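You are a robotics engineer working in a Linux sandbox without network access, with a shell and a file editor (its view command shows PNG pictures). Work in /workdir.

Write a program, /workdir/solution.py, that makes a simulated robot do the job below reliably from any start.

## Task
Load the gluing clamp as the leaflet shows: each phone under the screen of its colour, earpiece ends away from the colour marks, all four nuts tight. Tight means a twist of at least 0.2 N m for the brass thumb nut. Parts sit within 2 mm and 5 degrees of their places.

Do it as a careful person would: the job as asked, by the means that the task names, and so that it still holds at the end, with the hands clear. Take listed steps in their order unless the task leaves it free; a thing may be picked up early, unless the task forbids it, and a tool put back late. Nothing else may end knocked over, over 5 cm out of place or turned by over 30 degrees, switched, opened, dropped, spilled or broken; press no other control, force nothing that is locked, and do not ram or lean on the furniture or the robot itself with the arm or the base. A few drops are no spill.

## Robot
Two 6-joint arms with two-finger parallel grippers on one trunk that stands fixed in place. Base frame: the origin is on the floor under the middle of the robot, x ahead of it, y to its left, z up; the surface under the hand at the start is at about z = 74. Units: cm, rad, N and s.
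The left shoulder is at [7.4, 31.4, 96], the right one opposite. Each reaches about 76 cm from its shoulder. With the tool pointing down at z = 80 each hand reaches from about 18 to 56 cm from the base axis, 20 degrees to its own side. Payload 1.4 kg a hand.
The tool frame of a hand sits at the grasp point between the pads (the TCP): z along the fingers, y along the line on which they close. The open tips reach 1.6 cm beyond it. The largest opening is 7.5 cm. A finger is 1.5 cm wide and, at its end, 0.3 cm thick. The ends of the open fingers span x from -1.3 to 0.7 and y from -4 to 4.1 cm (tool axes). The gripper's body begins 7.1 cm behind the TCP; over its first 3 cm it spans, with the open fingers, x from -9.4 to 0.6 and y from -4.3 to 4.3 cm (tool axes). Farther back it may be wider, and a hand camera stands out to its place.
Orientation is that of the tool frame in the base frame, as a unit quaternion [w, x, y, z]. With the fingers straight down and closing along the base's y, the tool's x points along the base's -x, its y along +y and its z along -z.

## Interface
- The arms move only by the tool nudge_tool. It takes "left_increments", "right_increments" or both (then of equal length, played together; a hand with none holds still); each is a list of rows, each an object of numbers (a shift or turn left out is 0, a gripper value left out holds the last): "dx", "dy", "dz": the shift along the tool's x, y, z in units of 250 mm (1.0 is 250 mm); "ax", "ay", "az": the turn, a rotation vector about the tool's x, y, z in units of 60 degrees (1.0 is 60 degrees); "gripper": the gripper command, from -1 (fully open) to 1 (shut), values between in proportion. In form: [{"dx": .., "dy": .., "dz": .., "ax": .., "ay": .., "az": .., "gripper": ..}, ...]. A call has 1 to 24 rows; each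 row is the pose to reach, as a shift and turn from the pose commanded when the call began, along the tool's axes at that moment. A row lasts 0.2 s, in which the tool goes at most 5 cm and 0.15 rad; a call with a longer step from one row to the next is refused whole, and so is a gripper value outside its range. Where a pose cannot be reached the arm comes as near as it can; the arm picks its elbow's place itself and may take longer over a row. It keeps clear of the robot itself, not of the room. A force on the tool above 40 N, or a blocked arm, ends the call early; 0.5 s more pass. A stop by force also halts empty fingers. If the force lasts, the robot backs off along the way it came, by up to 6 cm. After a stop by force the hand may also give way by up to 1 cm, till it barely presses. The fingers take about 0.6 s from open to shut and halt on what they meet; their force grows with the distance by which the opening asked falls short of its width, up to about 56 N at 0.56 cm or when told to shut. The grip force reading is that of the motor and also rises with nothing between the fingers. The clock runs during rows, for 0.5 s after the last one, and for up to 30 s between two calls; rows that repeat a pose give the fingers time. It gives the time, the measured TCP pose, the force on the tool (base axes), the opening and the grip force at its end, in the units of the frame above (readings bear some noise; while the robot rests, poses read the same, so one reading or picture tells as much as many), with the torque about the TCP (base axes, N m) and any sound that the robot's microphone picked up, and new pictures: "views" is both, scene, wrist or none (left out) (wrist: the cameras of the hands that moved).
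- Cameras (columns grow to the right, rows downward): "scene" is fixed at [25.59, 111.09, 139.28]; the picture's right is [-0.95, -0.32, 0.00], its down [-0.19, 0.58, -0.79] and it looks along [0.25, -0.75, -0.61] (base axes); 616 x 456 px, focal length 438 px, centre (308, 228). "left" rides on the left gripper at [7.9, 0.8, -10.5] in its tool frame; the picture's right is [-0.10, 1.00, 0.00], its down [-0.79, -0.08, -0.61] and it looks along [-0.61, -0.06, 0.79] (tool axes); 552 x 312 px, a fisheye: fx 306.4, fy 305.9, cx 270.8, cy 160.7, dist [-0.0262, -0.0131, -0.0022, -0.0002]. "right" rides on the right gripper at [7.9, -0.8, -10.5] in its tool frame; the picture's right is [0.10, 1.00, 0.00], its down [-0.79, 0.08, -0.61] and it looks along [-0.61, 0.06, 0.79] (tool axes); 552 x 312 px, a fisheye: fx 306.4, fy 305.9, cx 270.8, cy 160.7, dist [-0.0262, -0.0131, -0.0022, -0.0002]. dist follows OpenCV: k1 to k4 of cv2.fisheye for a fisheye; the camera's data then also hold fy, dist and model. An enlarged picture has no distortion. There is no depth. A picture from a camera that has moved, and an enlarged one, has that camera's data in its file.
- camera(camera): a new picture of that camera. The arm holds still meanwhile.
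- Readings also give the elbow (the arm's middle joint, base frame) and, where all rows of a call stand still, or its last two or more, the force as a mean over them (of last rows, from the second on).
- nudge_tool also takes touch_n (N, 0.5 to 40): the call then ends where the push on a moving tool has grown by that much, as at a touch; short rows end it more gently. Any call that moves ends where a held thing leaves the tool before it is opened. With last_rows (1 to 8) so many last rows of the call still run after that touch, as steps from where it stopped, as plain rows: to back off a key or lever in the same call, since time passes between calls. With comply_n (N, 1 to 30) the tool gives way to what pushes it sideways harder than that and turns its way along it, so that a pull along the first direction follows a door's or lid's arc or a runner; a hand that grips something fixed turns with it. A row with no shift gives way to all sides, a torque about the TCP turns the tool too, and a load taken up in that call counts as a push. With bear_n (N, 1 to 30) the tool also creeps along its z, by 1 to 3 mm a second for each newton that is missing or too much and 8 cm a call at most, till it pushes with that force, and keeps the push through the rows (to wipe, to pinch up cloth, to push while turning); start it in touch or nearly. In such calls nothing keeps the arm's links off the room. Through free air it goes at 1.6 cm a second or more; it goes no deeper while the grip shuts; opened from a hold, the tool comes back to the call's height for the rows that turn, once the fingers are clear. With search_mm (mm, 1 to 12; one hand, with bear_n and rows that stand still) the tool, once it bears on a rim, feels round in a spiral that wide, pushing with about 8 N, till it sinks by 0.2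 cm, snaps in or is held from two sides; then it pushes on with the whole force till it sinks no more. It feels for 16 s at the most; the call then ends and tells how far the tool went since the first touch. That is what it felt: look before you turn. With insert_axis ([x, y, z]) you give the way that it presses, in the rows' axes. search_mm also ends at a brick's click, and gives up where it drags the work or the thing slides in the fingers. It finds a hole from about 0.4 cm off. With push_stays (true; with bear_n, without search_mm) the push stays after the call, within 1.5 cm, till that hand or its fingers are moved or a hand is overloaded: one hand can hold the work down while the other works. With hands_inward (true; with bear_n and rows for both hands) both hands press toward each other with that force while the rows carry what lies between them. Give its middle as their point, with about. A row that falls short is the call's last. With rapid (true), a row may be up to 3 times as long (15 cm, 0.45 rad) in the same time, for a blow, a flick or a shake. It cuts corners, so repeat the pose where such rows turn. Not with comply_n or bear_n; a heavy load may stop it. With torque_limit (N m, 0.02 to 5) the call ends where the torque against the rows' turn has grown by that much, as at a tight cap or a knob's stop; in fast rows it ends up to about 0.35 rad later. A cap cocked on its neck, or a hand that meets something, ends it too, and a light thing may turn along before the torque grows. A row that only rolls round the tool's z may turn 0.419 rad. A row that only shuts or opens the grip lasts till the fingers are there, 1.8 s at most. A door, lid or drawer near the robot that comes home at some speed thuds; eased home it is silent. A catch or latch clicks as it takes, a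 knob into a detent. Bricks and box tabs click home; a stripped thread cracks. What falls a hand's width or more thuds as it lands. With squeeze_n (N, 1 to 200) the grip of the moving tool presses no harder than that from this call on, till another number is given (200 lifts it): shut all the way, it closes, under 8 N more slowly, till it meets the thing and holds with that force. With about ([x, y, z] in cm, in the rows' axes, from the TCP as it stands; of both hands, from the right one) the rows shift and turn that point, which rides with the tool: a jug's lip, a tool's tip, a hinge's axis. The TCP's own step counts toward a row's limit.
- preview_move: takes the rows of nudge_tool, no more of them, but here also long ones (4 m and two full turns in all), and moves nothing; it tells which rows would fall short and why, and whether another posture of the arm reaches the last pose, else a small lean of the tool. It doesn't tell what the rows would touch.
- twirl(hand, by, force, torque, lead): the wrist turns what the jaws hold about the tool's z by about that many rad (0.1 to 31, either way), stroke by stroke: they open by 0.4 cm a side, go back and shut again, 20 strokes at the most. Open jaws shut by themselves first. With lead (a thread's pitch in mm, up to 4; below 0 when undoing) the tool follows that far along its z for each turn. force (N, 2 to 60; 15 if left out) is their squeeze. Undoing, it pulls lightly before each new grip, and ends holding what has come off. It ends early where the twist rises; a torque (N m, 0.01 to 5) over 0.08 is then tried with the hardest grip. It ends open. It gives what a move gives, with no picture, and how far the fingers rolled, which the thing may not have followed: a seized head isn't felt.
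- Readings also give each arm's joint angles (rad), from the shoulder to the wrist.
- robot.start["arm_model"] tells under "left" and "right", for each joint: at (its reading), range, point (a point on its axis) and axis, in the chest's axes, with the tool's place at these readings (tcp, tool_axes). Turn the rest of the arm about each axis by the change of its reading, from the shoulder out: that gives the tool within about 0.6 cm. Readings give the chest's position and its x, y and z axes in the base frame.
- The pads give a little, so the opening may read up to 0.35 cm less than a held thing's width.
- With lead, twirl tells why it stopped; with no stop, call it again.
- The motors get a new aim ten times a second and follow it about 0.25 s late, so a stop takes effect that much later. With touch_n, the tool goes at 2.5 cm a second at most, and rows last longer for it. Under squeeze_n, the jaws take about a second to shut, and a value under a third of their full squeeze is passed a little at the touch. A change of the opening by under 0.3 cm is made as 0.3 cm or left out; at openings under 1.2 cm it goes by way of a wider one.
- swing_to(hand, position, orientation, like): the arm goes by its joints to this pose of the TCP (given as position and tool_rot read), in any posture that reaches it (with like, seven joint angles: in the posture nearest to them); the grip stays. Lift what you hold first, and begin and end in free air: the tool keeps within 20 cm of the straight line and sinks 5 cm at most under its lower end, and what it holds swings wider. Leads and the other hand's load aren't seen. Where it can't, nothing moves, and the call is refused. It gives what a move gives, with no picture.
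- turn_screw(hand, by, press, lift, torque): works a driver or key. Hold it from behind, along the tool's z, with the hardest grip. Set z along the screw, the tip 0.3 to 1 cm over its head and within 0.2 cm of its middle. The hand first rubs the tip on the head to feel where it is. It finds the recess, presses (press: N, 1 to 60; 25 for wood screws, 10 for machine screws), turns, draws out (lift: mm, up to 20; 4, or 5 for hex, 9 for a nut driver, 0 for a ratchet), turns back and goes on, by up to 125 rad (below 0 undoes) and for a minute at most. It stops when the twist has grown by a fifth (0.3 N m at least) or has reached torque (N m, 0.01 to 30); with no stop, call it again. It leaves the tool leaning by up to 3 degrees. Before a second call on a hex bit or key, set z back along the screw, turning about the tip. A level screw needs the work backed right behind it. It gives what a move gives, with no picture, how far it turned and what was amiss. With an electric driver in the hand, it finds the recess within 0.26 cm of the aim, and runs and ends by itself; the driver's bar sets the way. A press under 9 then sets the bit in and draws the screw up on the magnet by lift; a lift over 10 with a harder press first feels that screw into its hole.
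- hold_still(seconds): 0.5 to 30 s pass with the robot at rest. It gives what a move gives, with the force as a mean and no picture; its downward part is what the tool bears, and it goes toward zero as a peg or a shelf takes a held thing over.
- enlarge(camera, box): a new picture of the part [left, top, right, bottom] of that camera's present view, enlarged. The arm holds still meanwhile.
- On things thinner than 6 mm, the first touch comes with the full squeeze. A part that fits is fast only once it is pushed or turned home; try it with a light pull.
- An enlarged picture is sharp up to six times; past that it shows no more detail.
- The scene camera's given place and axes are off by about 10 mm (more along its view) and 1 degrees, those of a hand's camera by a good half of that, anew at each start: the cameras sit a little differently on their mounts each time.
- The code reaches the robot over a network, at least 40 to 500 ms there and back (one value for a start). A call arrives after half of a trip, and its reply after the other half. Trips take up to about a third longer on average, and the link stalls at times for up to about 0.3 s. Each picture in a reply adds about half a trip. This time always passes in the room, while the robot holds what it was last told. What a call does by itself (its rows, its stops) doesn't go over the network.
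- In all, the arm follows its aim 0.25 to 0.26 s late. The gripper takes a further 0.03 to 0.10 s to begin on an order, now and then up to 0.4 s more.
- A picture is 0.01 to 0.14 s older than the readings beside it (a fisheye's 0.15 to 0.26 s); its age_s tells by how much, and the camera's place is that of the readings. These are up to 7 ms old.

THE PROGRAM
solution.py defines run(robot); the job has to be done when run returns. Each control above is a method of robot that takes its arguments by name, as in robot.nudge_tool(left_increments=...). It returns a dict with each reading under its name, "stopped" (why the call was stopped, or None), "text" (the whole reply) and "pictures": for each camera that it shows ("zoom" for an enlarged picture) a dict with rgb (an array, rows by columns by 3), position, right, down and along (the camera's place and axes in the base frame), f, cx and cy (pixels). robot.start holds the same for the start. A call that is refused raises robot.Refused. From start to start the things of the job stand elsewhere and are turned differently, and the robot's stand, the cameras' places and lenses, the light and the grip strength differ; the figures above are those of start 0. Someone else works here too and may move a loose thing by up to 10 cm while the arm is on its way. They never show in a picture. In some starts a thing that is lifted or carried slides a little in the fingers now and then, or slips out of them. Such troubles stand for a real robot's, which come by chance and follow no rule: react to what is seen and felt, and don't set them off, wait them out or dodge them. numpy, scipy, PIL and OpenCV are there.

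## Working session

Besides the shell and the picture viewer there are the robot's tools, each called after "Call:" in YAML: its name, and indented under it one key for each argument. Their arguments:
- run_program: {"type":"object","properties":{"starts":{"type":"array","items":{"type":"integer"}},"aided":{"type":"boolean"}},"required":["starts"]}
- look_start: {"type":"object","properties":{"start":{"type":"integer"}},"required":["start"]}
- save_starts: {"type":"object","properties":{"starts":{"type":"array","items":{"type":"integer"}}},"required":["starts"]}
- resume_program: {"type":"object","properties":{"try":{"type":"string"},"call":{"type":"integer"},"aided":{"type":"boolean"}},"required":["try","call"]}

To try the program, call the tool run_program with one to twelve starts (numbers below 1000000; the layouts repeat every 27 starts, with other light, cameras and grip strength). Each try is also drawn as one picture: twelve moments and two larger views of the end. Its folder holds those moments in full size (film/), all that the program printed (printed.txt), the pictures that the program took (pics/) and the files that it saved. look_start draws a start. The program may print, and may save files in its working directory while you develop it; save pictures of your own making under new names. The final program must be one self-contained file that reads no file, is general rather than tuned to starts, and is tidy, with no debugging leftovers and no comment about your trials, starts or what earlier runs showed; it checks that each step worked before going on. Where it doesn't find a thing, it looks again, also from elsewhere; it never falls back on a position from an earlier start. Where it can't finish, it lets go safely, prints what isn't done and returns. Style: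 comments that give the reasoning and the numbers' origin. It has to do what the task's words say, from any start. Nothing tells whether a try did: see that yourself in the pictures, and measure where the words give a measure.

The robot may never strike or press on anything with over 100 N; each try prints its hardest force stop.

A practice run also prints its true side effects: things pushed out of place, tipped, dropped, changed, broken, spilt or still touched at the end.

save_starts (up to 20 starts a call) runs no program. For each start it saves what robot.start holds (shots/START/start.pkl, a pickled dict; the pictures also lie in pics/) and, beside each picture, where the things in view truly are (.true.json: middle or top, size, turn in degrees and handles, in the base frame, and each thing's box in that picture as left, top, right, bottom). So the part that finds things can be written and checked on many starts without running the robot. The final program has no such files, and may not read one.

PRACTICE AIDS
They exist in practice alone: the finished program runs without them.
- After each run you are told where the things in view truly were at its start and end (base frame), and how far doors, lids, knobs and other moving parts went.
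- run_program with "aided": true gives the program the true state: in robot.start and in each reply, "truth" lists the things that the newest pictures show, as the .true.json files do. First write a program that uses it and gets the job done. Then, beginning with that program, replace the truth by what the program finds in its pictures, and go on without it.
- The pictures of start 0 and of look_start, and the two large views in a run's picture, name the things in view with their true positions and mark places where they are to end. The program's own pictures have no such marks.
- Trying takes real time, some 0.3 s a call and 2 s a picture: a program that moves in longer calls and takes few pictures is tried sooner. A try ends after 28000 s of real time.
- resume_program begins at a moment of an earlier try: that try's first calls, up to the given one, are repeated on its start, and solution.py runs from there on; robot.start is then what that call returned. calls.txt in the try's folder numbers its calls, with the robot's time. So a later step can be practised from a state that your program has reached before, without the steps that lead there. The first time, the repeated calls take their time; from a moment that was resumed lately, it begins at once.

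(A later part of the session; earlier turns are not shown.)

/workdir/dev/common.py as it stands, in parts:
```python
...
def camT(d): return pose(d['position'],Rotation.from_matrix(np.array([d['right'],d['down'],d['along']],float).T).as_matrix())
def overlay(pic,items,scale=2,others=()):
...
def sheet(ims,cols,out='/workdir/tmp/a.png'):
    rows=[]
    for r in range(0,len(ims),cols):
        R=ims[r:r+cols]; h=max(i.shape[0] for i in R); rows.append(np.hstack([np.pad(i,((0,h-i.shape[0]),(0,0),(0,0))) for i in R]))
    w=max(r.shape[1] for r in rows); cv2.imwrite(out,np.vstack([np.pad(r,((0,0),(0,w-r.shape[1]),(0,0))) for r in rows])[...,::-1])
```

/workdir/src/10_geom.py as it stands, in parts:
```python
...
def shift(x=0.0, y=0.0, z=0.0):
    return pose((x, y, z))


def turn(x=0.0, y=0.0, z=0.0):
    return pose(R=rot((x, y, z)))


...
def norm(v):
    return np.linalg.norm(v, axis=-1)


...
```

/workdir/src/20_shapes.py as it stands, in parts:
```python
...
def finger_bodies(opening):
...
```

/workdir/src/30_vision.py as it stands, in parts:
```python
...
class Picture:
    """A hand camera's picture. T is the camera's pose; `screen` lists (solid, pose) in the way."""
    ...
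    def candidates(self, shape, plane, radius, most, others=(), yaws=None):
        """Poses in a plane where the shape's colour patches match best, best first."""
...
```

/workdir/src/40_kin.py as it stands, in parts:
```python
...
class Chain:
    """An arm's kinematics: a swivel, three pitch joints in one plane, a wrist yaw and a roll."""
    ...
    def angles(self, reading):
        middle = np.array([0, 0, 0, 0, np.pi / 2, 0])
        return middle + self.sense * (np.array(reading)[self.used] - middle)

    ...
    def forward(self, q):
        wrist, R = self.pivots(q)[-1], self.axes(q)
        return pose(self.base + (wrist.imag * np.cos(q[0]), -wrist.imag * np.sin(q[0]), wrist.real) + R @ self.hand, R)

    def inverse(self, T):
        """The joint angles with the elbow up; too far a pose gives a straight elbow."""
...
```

View /workdir/start0/pics/000_scene.png

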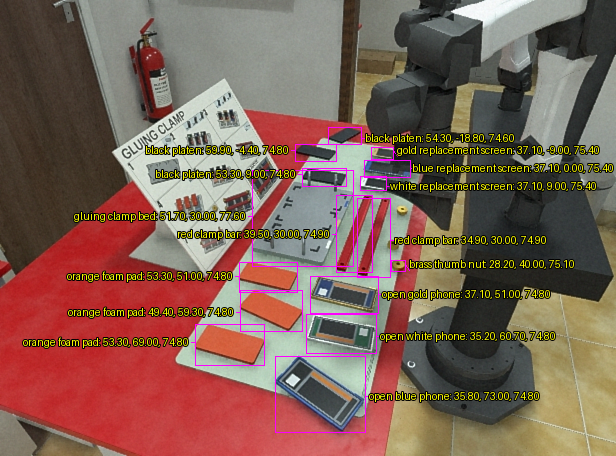

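```bash
cd /workdir; cat tmp/k2.py; cat tools/lp.py; ls runs/009_start0 runs/009_start0/film; python3 - <<'E'
import pickle
L=pickle.load(open('runs/009_start0/log.pkl','rb'))
print(len(L))
for i in (0,1,2,3,4):
    n,k,r,p=L[i]
    print(i,n,{a:(b if len(str(b))<300 else str(b)[:300]) for a,b in r.items()}, {c:{a:b for a,b in d.items() if a!='rgb'} for c,d in p.items()})
E
cat shots/0/pics/*left*.true.json | head -60
```

```text
exec(open('dev/common.py').read())
mounts=pickle.load(open('tmp/mounts.pkl','rb')); FB=finger_bodies(7.49)
def bedviews(run,idx,s,Tb):
    L=pickle.load(open(f'runs/{run}/log.pkl','rb')); C=Chain(L[0][2],'left'); M=mounts[s,'left']; out=[]
    for i in idx:
        q=C.angles(L[i][2]['left_joint angles']); Tt=C.forward(q); ds=[L[i][3]['left']]; j=i+1
        while j<len(L) and 'zoom' in L[j][3]: ds.append(L[j][3]['zoom']); j+=1
        P=[Picture(d,Tt@M,np.array([147,168,156.]),[(b,Tt) for b in FB]) for d in ds]
        c=P[0].candidates(BED,Tb,6,1,yaws=np.arange(-10,10)*DEG)
        if not c: print('none',i); continue
        f=fit(P[:1],BED,c[0],.8,(2,.1)); f2=fit(P,BED,f.T,.1,(2,.1)); print(run,i,q,'%.2f %.2f'%(f.share,f2.share),gap(f.T,f2.T)*[1,1,1,57,57,57])
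        if f2.share>.6: out.append((q,inv(Tt)@f2.T))
    return C,out
Tb=shift(51.7,30,75.6)
C,O=bedviews('004_start0',(2,8,11,14,20,25),0,Tb); O+=bedviews('005_start0',(3,4,9,23),0,Tb)[1]
pickle.dump(O,open('tmp/O0.pkl','wb'))
for mode in range(4):
    def true(q,x):
        d=x[:6].copy(); pv=C.pivots(q); tip=np.hypot(*(C.forward(q)[:2,3]-C.base[:2]))
        if mode>=1: d[1:4]+=x[6:9]*((pv[3].imag+tip)/2-pv[:3].imag)/30
        return C.forward(q+d)@(pose(R=rot(x[9:12])) if mode>=2 else np.eye(4))@(shift(*x[12:15]) if mode>=3 else np.eye(4))
    def res(x):
        B=flat(x[15],x[16],75.6,x[17]); return np.concatenate([gap(B,true(q,x)@T)*[1,1,1,20,20,20] for q,T in O]+[x[:15]*np.r_[[1]*6,[3]*3,[10]*3,[.3]*3]])
    o=least_squares(res,np.r_[np.zeros(15),51.7,30,0]); print(mode,o.x[:12]/DEG,o.x[12:],'rms',np.sqrt((o.fun[:-15].reshape(-1,6)**2).mean(0))*[1,1,1,2.9,2.9,2.9])
# pulses
L=pickle.load(open('runs/009_start0/log.pkl','rb')); rec=pickle.load(open('runs/009_start0/rec.pkl','rb')); x=o.x; B=flat(x[15],x[16],75.6,x[17]); M=mounts[0,'left']; Q=[];QR=[]
for js,q0,d,q1,i in rec:
    q=C.angles(L[i-1][2]['left_joint angles']); Tt=true(q,x); p=Picture(L[i][3]['zoom'],Tt@M,None,[(b,Tt) for b in FB])
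    f=fit([p],BED,B,.5,(2,.1)); Q.append(C.inverse(B@inv(f.T)@C.forward(q+x[:6]))); QR.append(q)
Q=np.array(Q);QR=np.array(QR); print('reading-vs-camera sd',np.std(Q-QR,0)/DEG)
for j in range(6):
    D=sorted((r[2][j]/DEG,(Q[k,j]-Q[k-1,j])/DEG,(QR[k,j]-QR[k-1,j])/DEG) for k,r in enumerate(rec) if j in r[0] and k>0)
    print('J',j+1,' '.join('%.2f:%.2f(%.2f)'%x for x in D))
"usage: lp.py run out cols scale idx...  : montage of logged pictures"
import sys,pickle,numpy as np,cv2
run,out,cols,sc=sys.argv[1],sys.argv[2],int(sys.argv[3]),float(sys.argv[4])
L=pickle.load(open(f'runs/{run}/log.pkl','rb')); ims=[]
for i in sys.argv[5:]:
    for k,p in L[int(i)][3].items():
        im=p['rgb'] if 'rgb' in p else cv2.imdecode(p['png'],1)
        im=cv2.resize(np.asarray(im),None,fx=sc,fy=sc,interpolation=cv2.INTER_AREA if sc<1 else cv2.INTER_CUBIC).copy()
        cv2.putText(im,f'{i} {k}',(4,14),0,.5,(255,255,0),1); ims.append(im)
rows=[]
for r in range(0,len(ims),cols):
    R=ims[r:r+cols]; h=max(i.shape[0] for i in R)
    rows.append(np.hstack([np.pad(i,((0,h-i.shape[0]),(0,0),(0,0))) for i in R]))
w=max(r.shape[1] for r in rows)
cv2.imwrite(out,np.vstack([np.pad(r,((0,0),(0,w-r.shape[1]),(0,0))) for r in rows])[...,::-1])
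runs/009_start0:
calls.txt
film
film.png
log.pkl
pics
printed.txt
rec.pkl
solution.py

runs/009_start0/film:
00_0s.png
01_12s.png
02_31s.png
03_43s.png
04_61s.png
05_73s.png
06_91s.png
07_103s.png
08_122s.png
09_137s.png
10_161s.png
11_170s.png
220
0 start {'stopped': None, 'text': 'time_s: 0.0\nleft_position: [21.33, 50.89, 98.57]\nleft_tool_rot: [-0.009, -0.007, 1.0, 0.0]\nleft_ft_force: [0.1, 0.6, 0.3]\nleft_moment: [-0.01, -0.01, -0.03]\nleft_opening: 7.49\nleft_grip_force: 0.1\nleft_joint angles: [-0.808, 0.072, 0.0, 1.733, 1.351, 1.583, -0.794]\nleft_elbow: [8.69, 32.79, 122.29]\n', 'time_s': 0.0, 'left_position': [21.33, 50.89, 98.57], 'left_tool_rot': [-0.009, -0.007, 1.0, 0.0], 'left_ft_force': [0.1, 0.6, 0.3], 'left_moment': [-0.01, -0.01, -0.03], 'left_opening': 7.49, 'left_grip_force': 0.1, 'left_joint angles': [-0.808, 0.072, 0.0, 1.733, 1.351, 1.583, -0.794], 'left_elbow': [8.69, 32.79, 122.29], 'right_position': [26.92, -2.29, 96.27], 'right_tool_rot': [-0.004, -0.008, 1.0, 0.008], 'right_ft_force': [-0.5, 0.4, -0.3], 'right_moment': [0.04, 0.01, 0.02], 'right_opening': 7.49, 'right_grip_force': 0.1, 'right_joint angles': [0.826, 0.396, 0.0, 1.417, 1.321, 1.555, 0.81], 'right_elbow': [14.3, -21.0, 120.39], 'chest position': [0.01, -0.01, 96.01], 'chest axes': [[1.0, 0.0, 0.0], [0.0, 1.0, 0.0], [0.0, 0.0, 1.0]], 'arm_model': "{'left': {'at': [-0.80809, 0.07086, 0.0, 1.73311, 1.35054, 1.58371, -0.79378], 'range': [[-2.58309, 3.01942], [-1.53589, 2.05949], [0.0, 0.0], [0.03491, 3.05433], [-1.53589, 1.53589], [0.03491, 3.10669], [-2.05949, 2.05949]], 'point': [[6.0, 30.0, -4.09], [7.38, 31.44, 0.0], [7.38, 31.44, 0.0], [8.6"} {}
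1 swing_to {'stopped': None, 'text': 'time_s: 1.6\nleft_position: [21.34, 50.88, 98.57]\nleft_tool_rot: [-0.01, -0.007, 1.0, 0.0]\nleft_ft_force: [-0.9, -0.6, 0.4]\nleft_moment: [0.02, 0.02, 0.0]\nleft_opening: 7.49\nleft_grip_force: 0.0\nleft_joint angles: [-0.808, 0.072, 0.0, 1.733, 1.351, 1.585, -0.794]\nleft_elbow: [8.69, 32.79, 122.29]\nrig', 'time_s': 1.6, 'left_position': [21.34, 50.88, 98.57], 'left_tool_rot': [-0.01, -0.007, 1.0, 0.0], 'left_ft_force': [-0.9, -0.6, 0.4], 'left_moment': [0.02, 0.02, 0.0], 'left_opening': 7.49, 'left_grip_force': 0.0, 'left_joint angles': [-0.808, 0.072, 0.0, 1.733, 1.351, 1.585, -0.794], 'left_elbow': [8.69, 32.79, 122.29], 'right_position': [24.87, -39.76, 95.11], 'right_tool_rot': [-0.01, 0.021, 1.0, 0.002], 'right_ft_force': [2.0, -0.6, 2.1], 'right_moment': [0.01, 0.05, -0.04], 'right_opening': 7.49, 'right_grip_force': 0.1, 'right_joint angles': [-0.4, -0.045, 0.0, 1.988, 1.22, 1.576, -0.36], 'right_elbow': [6.7, -30.3, 122.4], 'chest position': [0.01, -0.01, 96.01], 'chest axes': [[1.0, -0.0001, 0.0], [0.0001, 1.0, 0.0], [0.0, 0.0, 1.0]], 'real': 1.0941057205200195} {}
2 swing_to {'stopped': None, 'text': 'time_s: 2.5\nleft_position: [21.34, 50.89, 98.57]\nleft_tool_rot: [-0.01, -0.007, 1.0, 0.0]\nleft_ft_force: [-0.3, -0.1, -0.4]\nleft_moment: [0.01, -0.01, -0.02]\nleft_opening: 7.49\nleft_grip_force: 0.0\nleft_joint angles: [-0.808, 0.072, 0.0, 1.733, 1.351, 1.585, -0.794]\nleft_elbow: [8.69, 32.79, 122.29]', 'time_s': 2.5, 'left_position': [21.34, 50.89, 98.57], 'left_tool_rot': [-0.01, -0.007, 1.0, 0.0], 'left_ft_force': [-0.3, -0.1, -0.4], 'left_moment': [0.01, -0.01, -0.02], 'left_opening': 7.49, 'left_grip_force': 0.0, 'left_joint angles': [-0.808, 0.072, 0.0, 1.733, 1.351, 1.585, -0.794], 'left_elbow': [8.69, 32.79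, 122.29], 'right_position': [25.0, -39.97, 95.09], 'right_tool_rot': [-0.007, 0.006, 1.0, 0.0], 'right_ft_force': [1.9, -0.9, 0.8], 'right_moment': [-0.01, 0.06, -0.09], 'right_opening': 7.49, 'right_grip_force': 0.0, 'right_joint angles': [-0.401, -0.045, 0.0, 1.99, 1.211, 1.576, -0.391], 'right_elbow': [6.7, -30.3, 122.4], 'chest position': [0.01, -0.01, 96.01], 'chest axes': [[1.0, 0.0, 0.0], [0.0, 1.0, 0.0], [0.0, 0.0, 1.0]], 'real': 0.5391478538513184} {}
3 nudge_tool {'stopped': None, 'text': 'time_s: 6.4\nleft_position: [50.15, 29.71, 83.96]\nleft_tool_rot: [0.046, 0.005, 0.999, -0.005]\nleft_ft_force: [-2.9, -0.6, 1.0]\nleft_mean force: [-3.39, -0.2, -0.11]\nleft_moment: [0.03, 0.02, -0.04]\nleft_opening: 7.49\nleft_grip_force: 0.0\nleft_joint angles: [0.003, 0.84, 0.0, 1.183, 1.025, 1.562, -0.', 'time_s': 6.4, 'left_position': [50.15, 29.71, 83.96], 'left_tool_rot': [0.046, 0.005, 0.999, -0.005], 'left_ft_force': [-2.9, -0.6, 1.0], 'left_mean force': [-3.39, -0.2, -0.11], 'left_moment': [0.03, 0.02, -0.04], 'left_opening': 7.49, 'left_grip_force': 0.0, 'left_joint angles': [0.003, 0.84, 0.0, 1.183, 1.025, 1.562, -0.005], 'left_elbow': [27.68, 29.9, 113.59], 'right_position': [24.98, -39.96, 95.07], 'right_tool_rot': [-0.007, 0.005, 1.0, 0.001], 'right_ft_force': [2.3, 0.0, 1.7], 'right_mean force': [2.17, -0.69, 0.93], 'right_moment': [0.04, 0.02, -0.03], 'right_opening': 7.49, 'right_grip_force': 0.1, 'right_joint angles': [-0.401, -0.047, 0.0, 1.991, 1.211, 1.576, -0.391], 'right_elbow': [6.7, -30.3, 122.4], "left joints allow a turn about the tool's z of": [2.094, -2.094], 'chest position': [0.01, -0.01, 96.01], 'chest axes': [[1.0, 0.0, 0.0], [0.0, 1.0, 0.0], [0.0, 0.0, 1.0]], 'real': 3.1429336071014404} {'left': {'position': array([41.2 , 30.58, 93.63]), 'right':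 array([0.108 , 0.9942, 0.002 ]), 'down': array([ 0.7263, -0.0802,  0.6827]), 'along': array([ 0.6789, -0.0722, -0.7307]), 'f': 306.4, 'cx': 270.8, 'cy': 160.7, 'fy': 305.9, 'dist': array([-0.0262, -0.0131, -0.0022, -0.0002]), 'model': 'fisheye', 'age_s': 0.245}}
4 nudge_tool {'stopped': None, 'text': 'time_s: 7.7\nleft_position: [50.14, 29.84, 83.96]\nleft_tool_rot: [0.046, 0.004, 0.999, -0.004]\nleft_ft_force: [-0.5, -0.2, -0.6]\nleft_moment: [-0.03, -0.01, -0.01]\nleft_opening: 7.49\nleft_grip_force: 0.1\nleft_joint angles: [0.002, 0.84, 0.0, 1.183, 1.026, 1.564, -0.007]\nleft_elbow: [27.72, 30.0, 113.', 'time_s': 7.7, 'left_position': [50.14, 29.84, 83.96], 'left_tool_rot': [0.046, 0.004, 0.999, -0.004], 'left_ft_force': [-0.5, -0.2, -0.6], 'left_moment': [-0.03, -0.01, -0.01], 'left_opening': 7.49, 'left_grip_force': 0.1, 'left_joint angles': [0.002, 0.84, 0.0, 1.183, 1.026, 1.564, -0.007], 'left_elbow': [27.72, 30.0, 113.61], 'right_position': [24.98, -39.95, 95.06], 'right_tool_rot': [-0.008, 0.005, 1.0, 0.001], 'right_ft_force': [1.9, -0.5, 1.9], 'right_moment': [-0.01, 0.03, -0.01], 'right_opening': 7.49, 'right_grip_force': 0.1, 'right_joint angles': [-0.401, -0.047, 0.0, 1.991, 1.211, 1.576, -0.391], 'right_elbow': [6.7, -30.3, 122.4], "left joints allow a turn about the tool's z of": [2.094, -2.094], 'chest position': [0.01, -0.01, 96.01], 'chest axes': [[1.0, 0.0, 0.0], [0.0, 1.0, 0.0], [0.0, 0.0, 1.0]], 'real': 1.0018928050994873} {}
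{"time_s": 0.0, "things": [{"name": "gluing clamp bed", "centre": [51.7, 30.0, 77.6], "size": [29.0, 16.5, 6.4], "yaw": -90.0, "tilt": 0, "foot_top_z": [74.4, 80.8], "box": [107, 192, 280, 276]}, {"name": "open white phone", "centre": [35.2, 60.7, 74.8], "size": [5.6, 11.6, 0.8], "yaw": 94.0, "tilt": 0, "foot_top_z": [74.4, 75.2], "box": [349, 93, 394, 174]}, {"name": "white replacement screen", "centre": [37.1, 9.0, 75.4], "size": [5.2, 11.2, 0.3], "yaw": -90.0, "tilt": 0, "foot_top_z": [75.3, 75.6], "box": [45, 158, 90, 211]}, {"name": "orange foam pad", "centre": [53.3, 69.0, 74.8], "size": [5.2, 11.2, 0.8], "yaw": -90.0, "tilt": 0, "foot_top_z": [74.4, 75.2]}, {"name": "black platen", "centre": [53.3, 9.0, 74.8], "size": [5.5, 11.4, 0.8], "yaw": -90.0, "tilt": 0, "foot_top_z": [74.4, 75.2], "box": [85, 222, 116, 254]}, {"name": "open gold phone", "centre": [37.1, 51.0, 74.8], "size": [5.9, 12.4, 0.8], "yaw": -90.0, "tilt": 0, "foot_top_z": [74.4, 75.2], "box": [276, 113, 329, 196]}, {"name": "gold replacement screen", "centre": [37.1, -9.0, 75.4], "size": [5.5, 12.0, 0.3], "yaw": -90.0, "tilt": 0, "foot_top_z": [75.3, 75.6], "box": [1, 167, 38, 215]}, {"name": "orange foam pad", "centre": [49.4, 59.3, 74.8], "size": [5.2, 11.2, 0.8], "yaw": -102.0, "tilt": 0, "foot_top_z": [74.4, 75.2], "box": [340, 186, 367, 240]}, {"name": "black platen", "centre": [59.9, -4.4, 74.8], "size": [5.5, 11.4, 0.8], "yaw": 83.0, "tilt": 0, "foot_top_z": [74.4, 75.2], "box": [63, 243, 99, 278]}, {"name": "open blue phone", "centre": [35.8, 73.0, 74.8], "size": [6.2, 13.2, 0.8], "yaw": -110.0, "tilt": 0, "foot_top_z": [74.4, 75.2], "box": [414, 81, 488, 174]}, {"name": "blue replacement screen", "centre": [37.1, 0.0, 75.4], "size": [5.8, 12.8, 0.3], "yaw": -90.0, "tilt": 0, "foot_top_z": [75.3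, 75.6], "box": [18, 161, 63, 216]}, {"name": "orange foam pad", "centre": [53.3, 51.0, 74.8], "size": [5.2, 11.2, 0.8], "yaw": -90.0, "tilt": 0, "foot_top_z": [74.4, 75.2], "box": [293, 210, 331, 259]}, {"name": "black platen", "centre": [54.3, -18.8, 74.6], "size": [5.5, 11.4, 0.8], "yaw": 160.0, "tilt": 2, "foot_top_z": [74.0, 75.3], "box": [19, 228, 55, 256]}, {"name": "red clamp bar", "centre": [39.5, 30.0, 74.9], "size": [29.0, 2.2, 1.0], "yaw": -90.0, "tilt": 0, "foot_top_z": [74.4, 75.4], "box": [95, 168, 261, 204]}, {"name": "red clamp bar", "centre": [34.9, 30.0, 74.9], "size": [29.0, 2.2, 1.0], "yaw": -90.0, "tilt": 0, "foot_top_z": [74.4, 75.4], "box": [84, 142, 256, 181]}, {"name": "brass thumb nut", "centre": [28.2, 40.0, 75.1], "size": [2.6, 2.6, 1.4], "yaw": -109.0, "tilt": 0, "foot_top_z": [74.4, 75.8], "box": [197, 101, 220, 122]}]}
```

```bash
cd /workdir; cat > tmp/k3.py <<'E'
exec(open('dev/common.py').read())
mounts=pickle.load(open('tmp/mounts.pkl','rb')); FB=finger_bodies(7.49); ims=[]
Tb=shift(51.7,30,75.6)
for run,idx in (('004_start0',(2,8,11,14,20,25)),('005_start0',(3,4,9,23))):
    L=pickle.load(open(f'runs/{run}/log.pkl','rb')); C=Chain(L[0][2],'left'); M=mounts[0,'left']
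    for i in idx:
        q=C.angles(L[i][2]['left_joint angles']); Tt=C.forward(q); ds=[L[i][3]['left']]; j=i+1; boxes=[None]
        while j<len(L) and 'zoom' in L[j][3]: ds.append(L[j][3]['zoom']); boxes.append(L[j][1]['box']); j+=1
        P=[Picture(d,Tt@M@inv(camT(ds[0]))@camT(d),np.array([147,168,156.]),[(b,Tt) for b in FB]) for d in ds]
        c=P[0].candidates(BED,Tb,6,1,yaws=np.arange(-10,10)*DEG)
        if not c: continue
        f=fit(P[:1],BED,c[0],.8,(2,.1)); print(run,i,L[i][0],'%.2f'%f.share,f.count,'dist %.1f'%norm(P[0].T[:3,3]-f.T[:3,3]))
        for p,d,b in list(zip(P,ds,boxes))[1:]:
            f2=fit([p],BED,f.T,.2,(2,.1)); print('    ',b,p.f,p.centre,p.rgb.shape,gap(camT(ds[0]),camT(d))*[1,1,1,57,57,57],'%.2f'%f2.share,f2.count,gap(f.T,f2.T)*[1,1,1,57,57,57])
E
python3 tmp/k3.py
```

```text
004_start0 2 nudge_tool 0.88 659 dist 27.4
     [90, 20, 270, 150] [733.7 733.7] [553.7 504.4] (552, 552, 3) [-0.01  -0.01   0.01  -0.001  0.033  0.035] 0.86 285 [ 0.098  0.011  0.008 -0.011 -0.229 -0.187]
     [250, 0, 450, 140] [649.9 649.9] [ 49.1 523.6] (552, 552, 3) [-0.01  -0.01   0.01  -0.001  0.033  0.042] 0.97 418 [ 0.125  0.029 -0.006 -0.034 -0.385 -0.239]
     [190, 100, 370, 230] [891.4 891.4] [245.5 262. ] (552, 552, 3) [-0.01  -0.01   0.01  -0.001  0.031  0.045] 1.00 266 [ 0.084  0.018  0.056 -0.1    0.102 -0.31 ]
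     [90, 100, 230, 200] [990. 990.] [684.5 317.1] (552, 552, 3) [ 0.    -0.01   0.01  -0.001  0.028  0.045] 0.94 229 [ 0.137 -0.018 -0.051 -0.083 -0.265 -0.236]
     [350, 30, 480, 180] [844.5 844.5] [-224.3  486.1] (552, 552, 3) [ 0.    -0.01   0.01  -0.001  0.024  0.045] 0.89 336 [ 0.138  0.047 -0.08   0.084 -0.453 -0.291]
004_start0 8 nudge_tool 0.94 662 dist 23.6
     [150, 0, 400, 130] [561.8 561.8] [264.9 482.6] (552, 552, 3) [ 0.12   0.01   0.12   0.057 -0.3   -0.032] 0.92 396 [ 0.149  0.017  0.062 -0.045 -0.299 -0.02 ]
     [190, 90, 370, 220] [890.8 890.8] [245.7 293.9] (552, 552, 3) [ 0.11   0.02   0.11   0.039 -0.184 -0.035] 1.00 231 [-0.071 -0.003 -0.052 -0.145  0.466 -0.081]
004_start0 11 nudge_tool 0.98 635 dist 23.3
     [150, 0, 400, 130] [561.8 561.8] [264.9 482.6] (552, 552, 3) [0.    0.    0.    0.002 0.006 0.04 ] 0.88 423 [ 0.072  0.026  0.052 -0.064 -0.162 -0.171]
     [190, 90, 370, 220] [890.8 890.8] [245.7 293.9] (552, 552, 3) [0.    0.    0.    0.003 0.007 0.047] 0.93 305 [ 0.07   0.021  0.066 -0.006 -0.065 -0.168]
004_start0 14 nudge_tool 0.84 378 dist 20.5
     [0, 0, 190, 130] [406. 406.] [662.1 493.5] (552, 552, 3) [0.01  0.    0.    0.003 0.003 0.076] 0.98 187 [-0.066 -0.017  0.008  0.089 -0.309 -0.229]
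     [180, 0, 370, 130] [764.6 764.6] [262.4 548.9] (552, 552, 3) [ 0.02   0.     0.     0.002 -0.003  0.086] 0.81 263 [-0.06  -0.017  0.039 -0.106  0.177 -0.321]
     [360, 0, 550, 130] [375.2 375.2] [-113.4  487. ] (552, 552, 3) [ 0.02   0.     0.     0.002 -0.005  0.091] 0.00 0 [0. 0. 0. 0. 0. 0.]
     [190, 90, 370, 220] [890.8 890.8] [245.7 293.9] (552, 552, 3) [ 0.02   0.     0.     0.005 -0.008  0.091] 0.87 428 [-0.054 -0.028  0.072 -0.263  0.16  -0.29 ]
004_start0 20 nudge_tool 0.96 387 dist 20.6
     [0, 0, 190, 130] [406. 406.] [662.1 493.5] (552, 552, 3) [ 0.01   0.     0.01  -0.005 -0.005 -0.062] 0.83 111 [-0.019  0.019  0.3    0.076 -1.738  0.415]
     [180, 0, 370, 130] [764.6 764.6] [262.4 548.9] (552, 552, 3) [ 0.02   0.     0.01  -0.005 -0.013 -0.077] 0.92 247 [-0.03   0.006  0.047  0.147  0.052  0.338]
     [360, 0, 550, 130] [375.2 375.2] [-113.4  487. ] (552, 552, 3) [ 0.02  -0.01   0.01  -0.006 -0.02  -0.083] 0.98 186 [-0.045  0.013  0.307 -0.184  2.23   0.222]
     [190, 90, 370, 220] [890.8 890.8] [245.7 293.9] (552, 552, 3) [ 0.02  -0.01   0.02  -0.006 -0.029 -0.085] 0.95 444 [-0.031  0.001  0.048  0.244  0.199  0.313]
004_start0 25 nudge_tool 0.91 440 dist 28.5
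     [0, 0, 190, 130] [406. 406.] [662.1 493.5] (552, 552, 3) [ 0.    -0.01   0.     0.002 -0.008  0.059] 1.00 36 [-0.1    0.093  0.245  0.215 -0.284 -0.101]
     [180, 0, 370, 130] [764.6 764.6] [262.4 548.9] (552, 552, 3) [ 0.    -0.01   0.     0.001 -0.008  0.071] 0.99 157 [ 0.015 -0.021  0.02  -0.131 -0.075 -0.317]
     [360, 0, 550, 130] [375.2 375.2] [-113.4  487. ] (552, 552, 3) [ 0.    -0.01   0.01   0.001 -0.007  0.074] 0.89 141 [ 0.085  0.032 -0.072  0.089 -0.359 -0.285]
005_start0 3 nudge_tool 0.88 659 dist 27.4
005_start0 4 nudge_tool 0.95 594 dist 20.6
     [0, 0, 552, 312] [146.2 146.2] [238.2 313.3] (552, 552, 3) [ 0.01   0.     0.     0.001 -0.038  0.003] 0.92 590 [-0.312  0.002 -0.211 -0.068  0.695 -0.021]
     [230, 60, 330, 160] [1598.3 1598.3] [224.  555.4] (552, 552, 3) [ 0.01   0.     0.     0.001 -0.041  0.003] 0.03 8 [-0.014 -0.008  0.173 -0.199 -1.418 -0.219]
     [140, 60, 240, 160] [1460.4 1460.4] [699.3 547.2] (552, 552, 3) [ 0.01   0.     0.     0.003 -0.041  0.005] 0.17 40 [-0.131  0.024 -0.039  0.644  0.938 -0.29 ]
     [320, 60, 420, 160] [1388.2 1388.2] [-225.4  540. ] (552, 552, 3) [ 0.01   0.     0.     0.003 -0.041  0.005] 0.25 60 [-0.095 -0.006 -0.215  0.395  0.369 -0.098]
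005_start0 9 nudge_tool 0.94 692 dist 24.5
005_start0 23 nudge_tool 0.88 723 dist 26.9
     [170, 0, 380, 210] [684.9 684.9] [263.5 429.8] (552, 552, 3) [ 0.     0.02   0.    -0.003 -0.003 -0.082] 0.37 197 [ 0.057 -0.024 -0.026 -1.288  0.437  0.198]
```

```bash
cd /workdir; cat > tmp/k4.py <<'E'
exec(open('dev/common.py').read())
mounts=pickle.load(open('tmp/mounts.pkl','rb')); FB=finger_bodies(7.49); ims=[]
Tb=shift(51.7,30,75.6)
for run,idx in (('005_start0',(4,23)),):
    L=pickle.load(open(f'runs/{run}/log.pkl','rb')); C=Chain(L[0][2],'left'); M=mounts[0,'left']
    for i in idx:
        q=C.angles(L[i][2]['left_joint angles']); Tt=C.forward(q); ds=[L[i][3]['left']]; j=i+1; boxes=[None]
        while j<len(L) and 'zoom' in L[j][3]: ds.append(L[j][3]['zoom']); boxes.append(L[j][1]['box']); j+=1
        P=[Picture(d,Tt@M@inv(camT(ds[0]))@camT(d),np.array([147,168,156.]),[(b,Tt) for b in FB]) for d in ds]
        c=P[0].candidates(BED,Tb,6,1,yaws=np.arange(-10,10)*DEG)
        f=fit(P[:1],BED,c[0],.8,(2,.1)); print([d['age_s'] for d in ds])
        for p in P: ims.append(overlay(p,[(BED,f.T)],1))
sheet(ims,3)
E
python3 tmp/k4.py
```

```text
[0.22, 0.247, 0.219, 0.222, 0.229]
[0.23, 0.226]
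```

View /workdir/tmp/a.png

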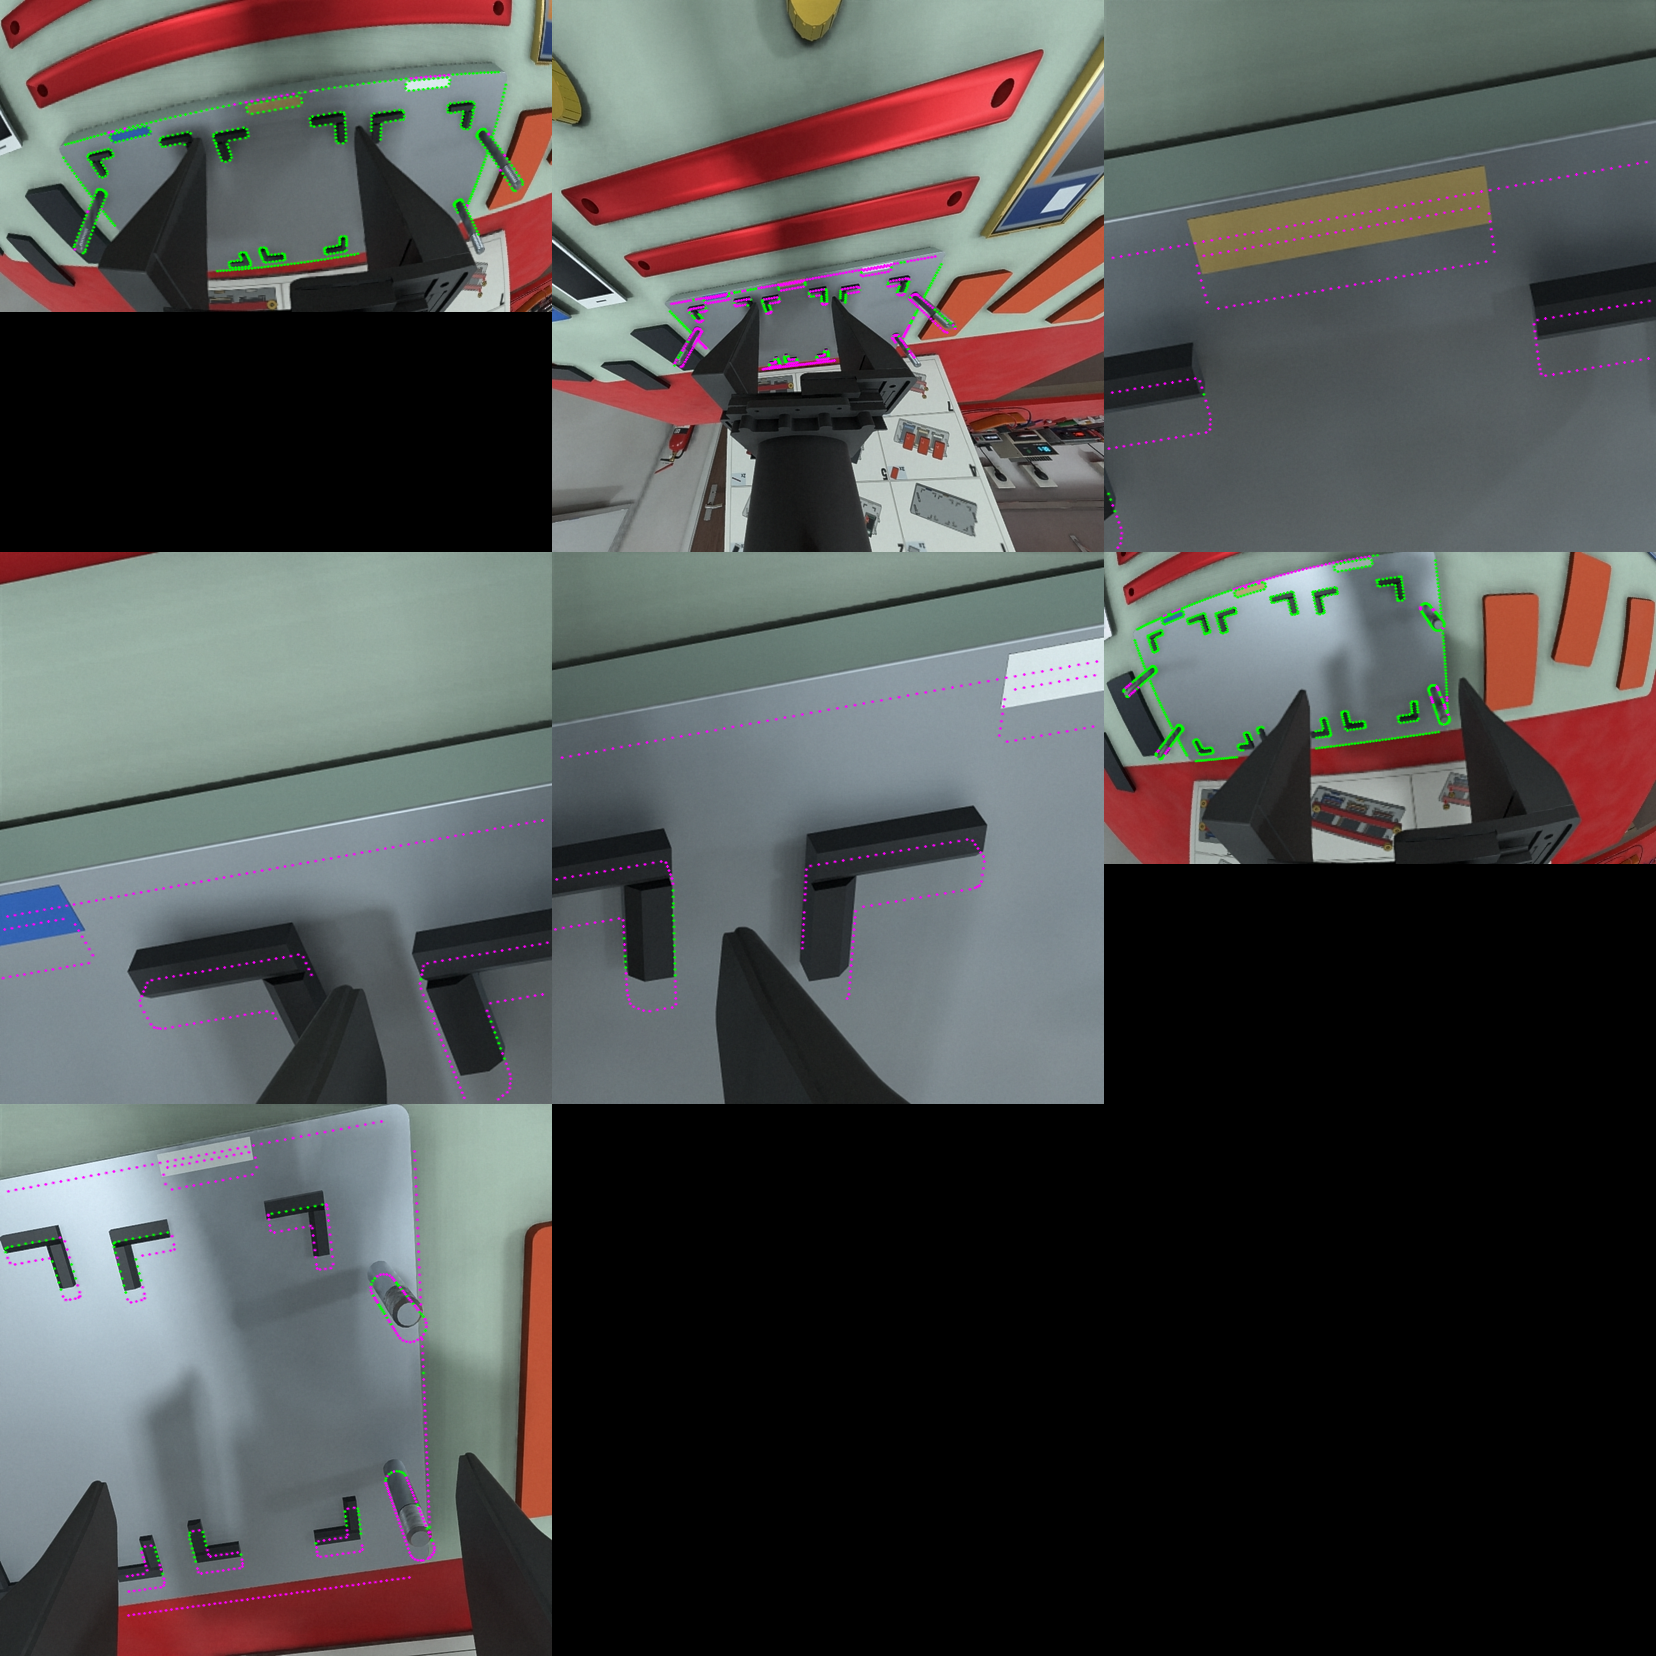

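```bash
cd /workdir
cat > tmp/t.py <<'E'
exec(open('dev/common.py').read())
st=pickle.load(open('shots/0/start.pkl','rb')); C=Chain(st,'left')
print(C.low,C.high,C.base,C.shoulder,np.abs(C.links),np.angle(C.links)/DEG,C.hand)
print(st['pictures'].keys(), [k for k in st])
DOWN=turn(y=np.pi)
for r,z,t in ((20,94,0),(24,94,-8),(18,76,0),(16,76,0),(30,76,0),(50,76,0),(55,76,0),(60,76,20),(66,76,35)):
    q=C.inverse(shift(6+r,30,z)@turn(y=-t*DEG)@DOWN); print(r,z,t,q,C.forward(q)[:3,3])
E
python3 tmp/t.py; sed -n 1,12p runs/009_start0/calls.txt; grep -h -i "reach" runs/*/printed.txt | head -20; cat dev/e4.py dev/e6.py dev/e7.py
```

```text
[-2.583 -1.536  0.035 -1.536  0.035 -2.059] [3.019 2.059 3.054 1.536 3.107 2.059] [ 6.01 29.99  0.  ] (96.01+1.9944904101702874j) [26.396 25.23   7.4  ] [ -0.004 -13.769  -0.006] [ 4.402 -0.    16.624]
dict_keys(['scene', 'right', 'left']) ['stopped', 'text', 'time_s', 'left_position', 'left_tool_rot', 'left_ft_force', 'left_moment', 'left_opening', 'left_grip_force', 'left_joint angles', 'left_elbow', 'right_position', 'right_tool_rot', 'right_ft_force', 'right_moment', 'right_opening', 'right_grip_force', 'right_joint angles', 'right_elbow', 'chest position', 'chest axes', 'pictures', 'arm_model']
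20 94 0 [-0.    -0.094  2.075  1.161  1.571 -0.   ] [26. 30. 94.]
24 94 -8 [-0.     0.188  1.814  1.28   1.571 -0.   ] [30. 30. 94.]
18 76 0 [-0.     0.271  2.554  0.316  1.571 -0.   ] [24. 30. 76.]
16 76 0 [-0.     0.216  2.636  0.289  1.571 -0.   ] [22. 30. 76.]
30 76 0 [-0.     0.589  2.013  0.54   1.571 -0.   ] [36. 30. 76.]
50 76 0 [-0.     1.494  0.24   1.407  1.571 -0.   ] [55.078 30.    75.929]
55 76 0 [-0.     1.501  0.24   1.4    1.571 -0.   ] [55.103 29.999 75.588]
60 76 20 [-0.     1.496  0.24   1.057  1.571 -0.   ] [63.564 30.    75.816]
66 76 35 [-0.     1.53   0.24   0.76   1.571 -0.   ] [69.762 30.    75.909]
1 1.6 s swing_to
2 2.5 s swing_to
3 6.4 s nudge_tool
4 7.7 s nudge_tool
5 7.9 s enlarge
6 9.2 s nudge_tool
7 9.4 s enlarge
8 10.8 s nudge_tool
9 10.9 s enlarge
10 12.3 s nudge_tool
11 12.5 s enlarge
12 13.8 s nudge_tool
every row is in reach
left hand would fall short: row 1 (row 1: joint 4 at its end (1 is at the shoulder); short by 23.5 cm and 0.0 rad; no clear posture reaches the last pose from here)
unreachable [38. 72. 85.]
!! left hand out of reach, approached as far as the arm can row 1 (row 1: the arm would meet the other arm; short by 0.4 cm and 0.035 rad)
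!! left hand out of reach, approached as far as the arm can row 7 (row 7: joint 4 at its end (1 is at the shoulder); short by 3.2 cm and 0.07 rad)
!! left hand out of reach, approached as far as the arm can row 2 (row 2: the arm would meet the robot's body; short by 1.0 cm and 0.035 rad)
!! left hand out of reach, approached as far as the arm can row 7 (row 7: joint 4 at its end (1 is at the shoulder); short by 3.3 cm and 0.0 rad)
def experiment(robot):
    L=Arm2(robot,'left'); Rr=Arm2(robot,'right')
    Rr.swing((25,-35,95),ori())
    L.swing((35,45,92),ori()); L.show('sw')
    def look(A,p,R,boxes=()):
        r=A.jmove(p,R,views='wrist'); A.show(str(len(robot.L)-1))
        if r is None: return
        for b in boxes: A.zoom(b)
    look(L,(47.7,43.2,86),ori(0,0),[(170,0,380,210)])
    look(L,(48.5,43.2,80.5),ori(0,0),[(170,50,380,260)])
    L.path([(L.p,L.R)]*5,grip=1,squeeze_n=20,views='both'); L.show('grip')
    L.zoom((200,80,350,230))
    for i in range(10):
        L.path([(L.p-[1,0,0],L.R)]*2); L.show('pull')
    L.path([(L.p,L.R)],views='both')
    L.path([(L.p+[2,0,0],L.R),(L.p+[4,0,0],L.R),(L.p+[6,0,0],L.R)])
    L.path([(L.p,L.R)]*5,grip=-1)
    look(L,(44,43,88),ori(0,0))
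def experiment(robot):
    L=Arm3(robot,'left'); Rr=Arm3(robot,'right')
    p,R=(48,20,85),ori(0,5)
    L.go(p,R); q=L.K.ik(np.array(p,float),R); rec=[]
    def do(qs):
        L.play(qs); rec.append((L.cmd,L.q,np.array(L.last['left_joint angles'])[L.K.use],L.p,L.last['time_s']))
    sg=np.array([1,1,-1,1,1,1])*L.w
    for a in list(np.arange(0,2,.1))+list(np.arange(2,-2,-.1))+list(np.arange(-2,1.5,.1))+[1.5]*8+[.5]*8:
        do([q+sg*a])
    for a in [1.5,2,2.5,3,2,1,0,-1,-2,-3,-2,-1,0,1,2]:
        c=L.cmd; do([c+(q+sg*a-c)*k/4 for k in range(1,5)]); do([L.cmd])
    pickle.dump(rec,open('rec.pkl','wb'))
def experiment(robot):
    L=Arm3(robot,'left'); Rr=Arm3(robot,'right')
    Rr.swing(Rr.K.ik(np.array([25,-40,95.]),ori()))
    p,R=(50,30,84),ori(0,5)
    L.go(p,R,views='wrist'); q=L.K.ik(np.array(p,float),R); rec=[]
    W=np.radians([.5,2.1,1.4,1.0,.75,1.0]); rng=np.random.default_rng(1)
    for js in ([0,1],[4,2],[5,3]):
        for i in range(36):
            q0=L.q.copy(); d=np.zeros(6)
            for j in js:
                sg=np.sign(q[j]-q0[j]) if abs(q[j]-q0[j])>.5*W[j] else rng.choice([-1,1])
                d[j]=sg*W[j]*rng.uniform(.9,2.0)
            L.play([q0+d,q0,q0]); L.zoom((130,0,420,160))
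            rec.append((js,q0,d,L.q,len(robot.L)-1))
    pickle.dump(rec,open('rec.pkl','wb'))
```

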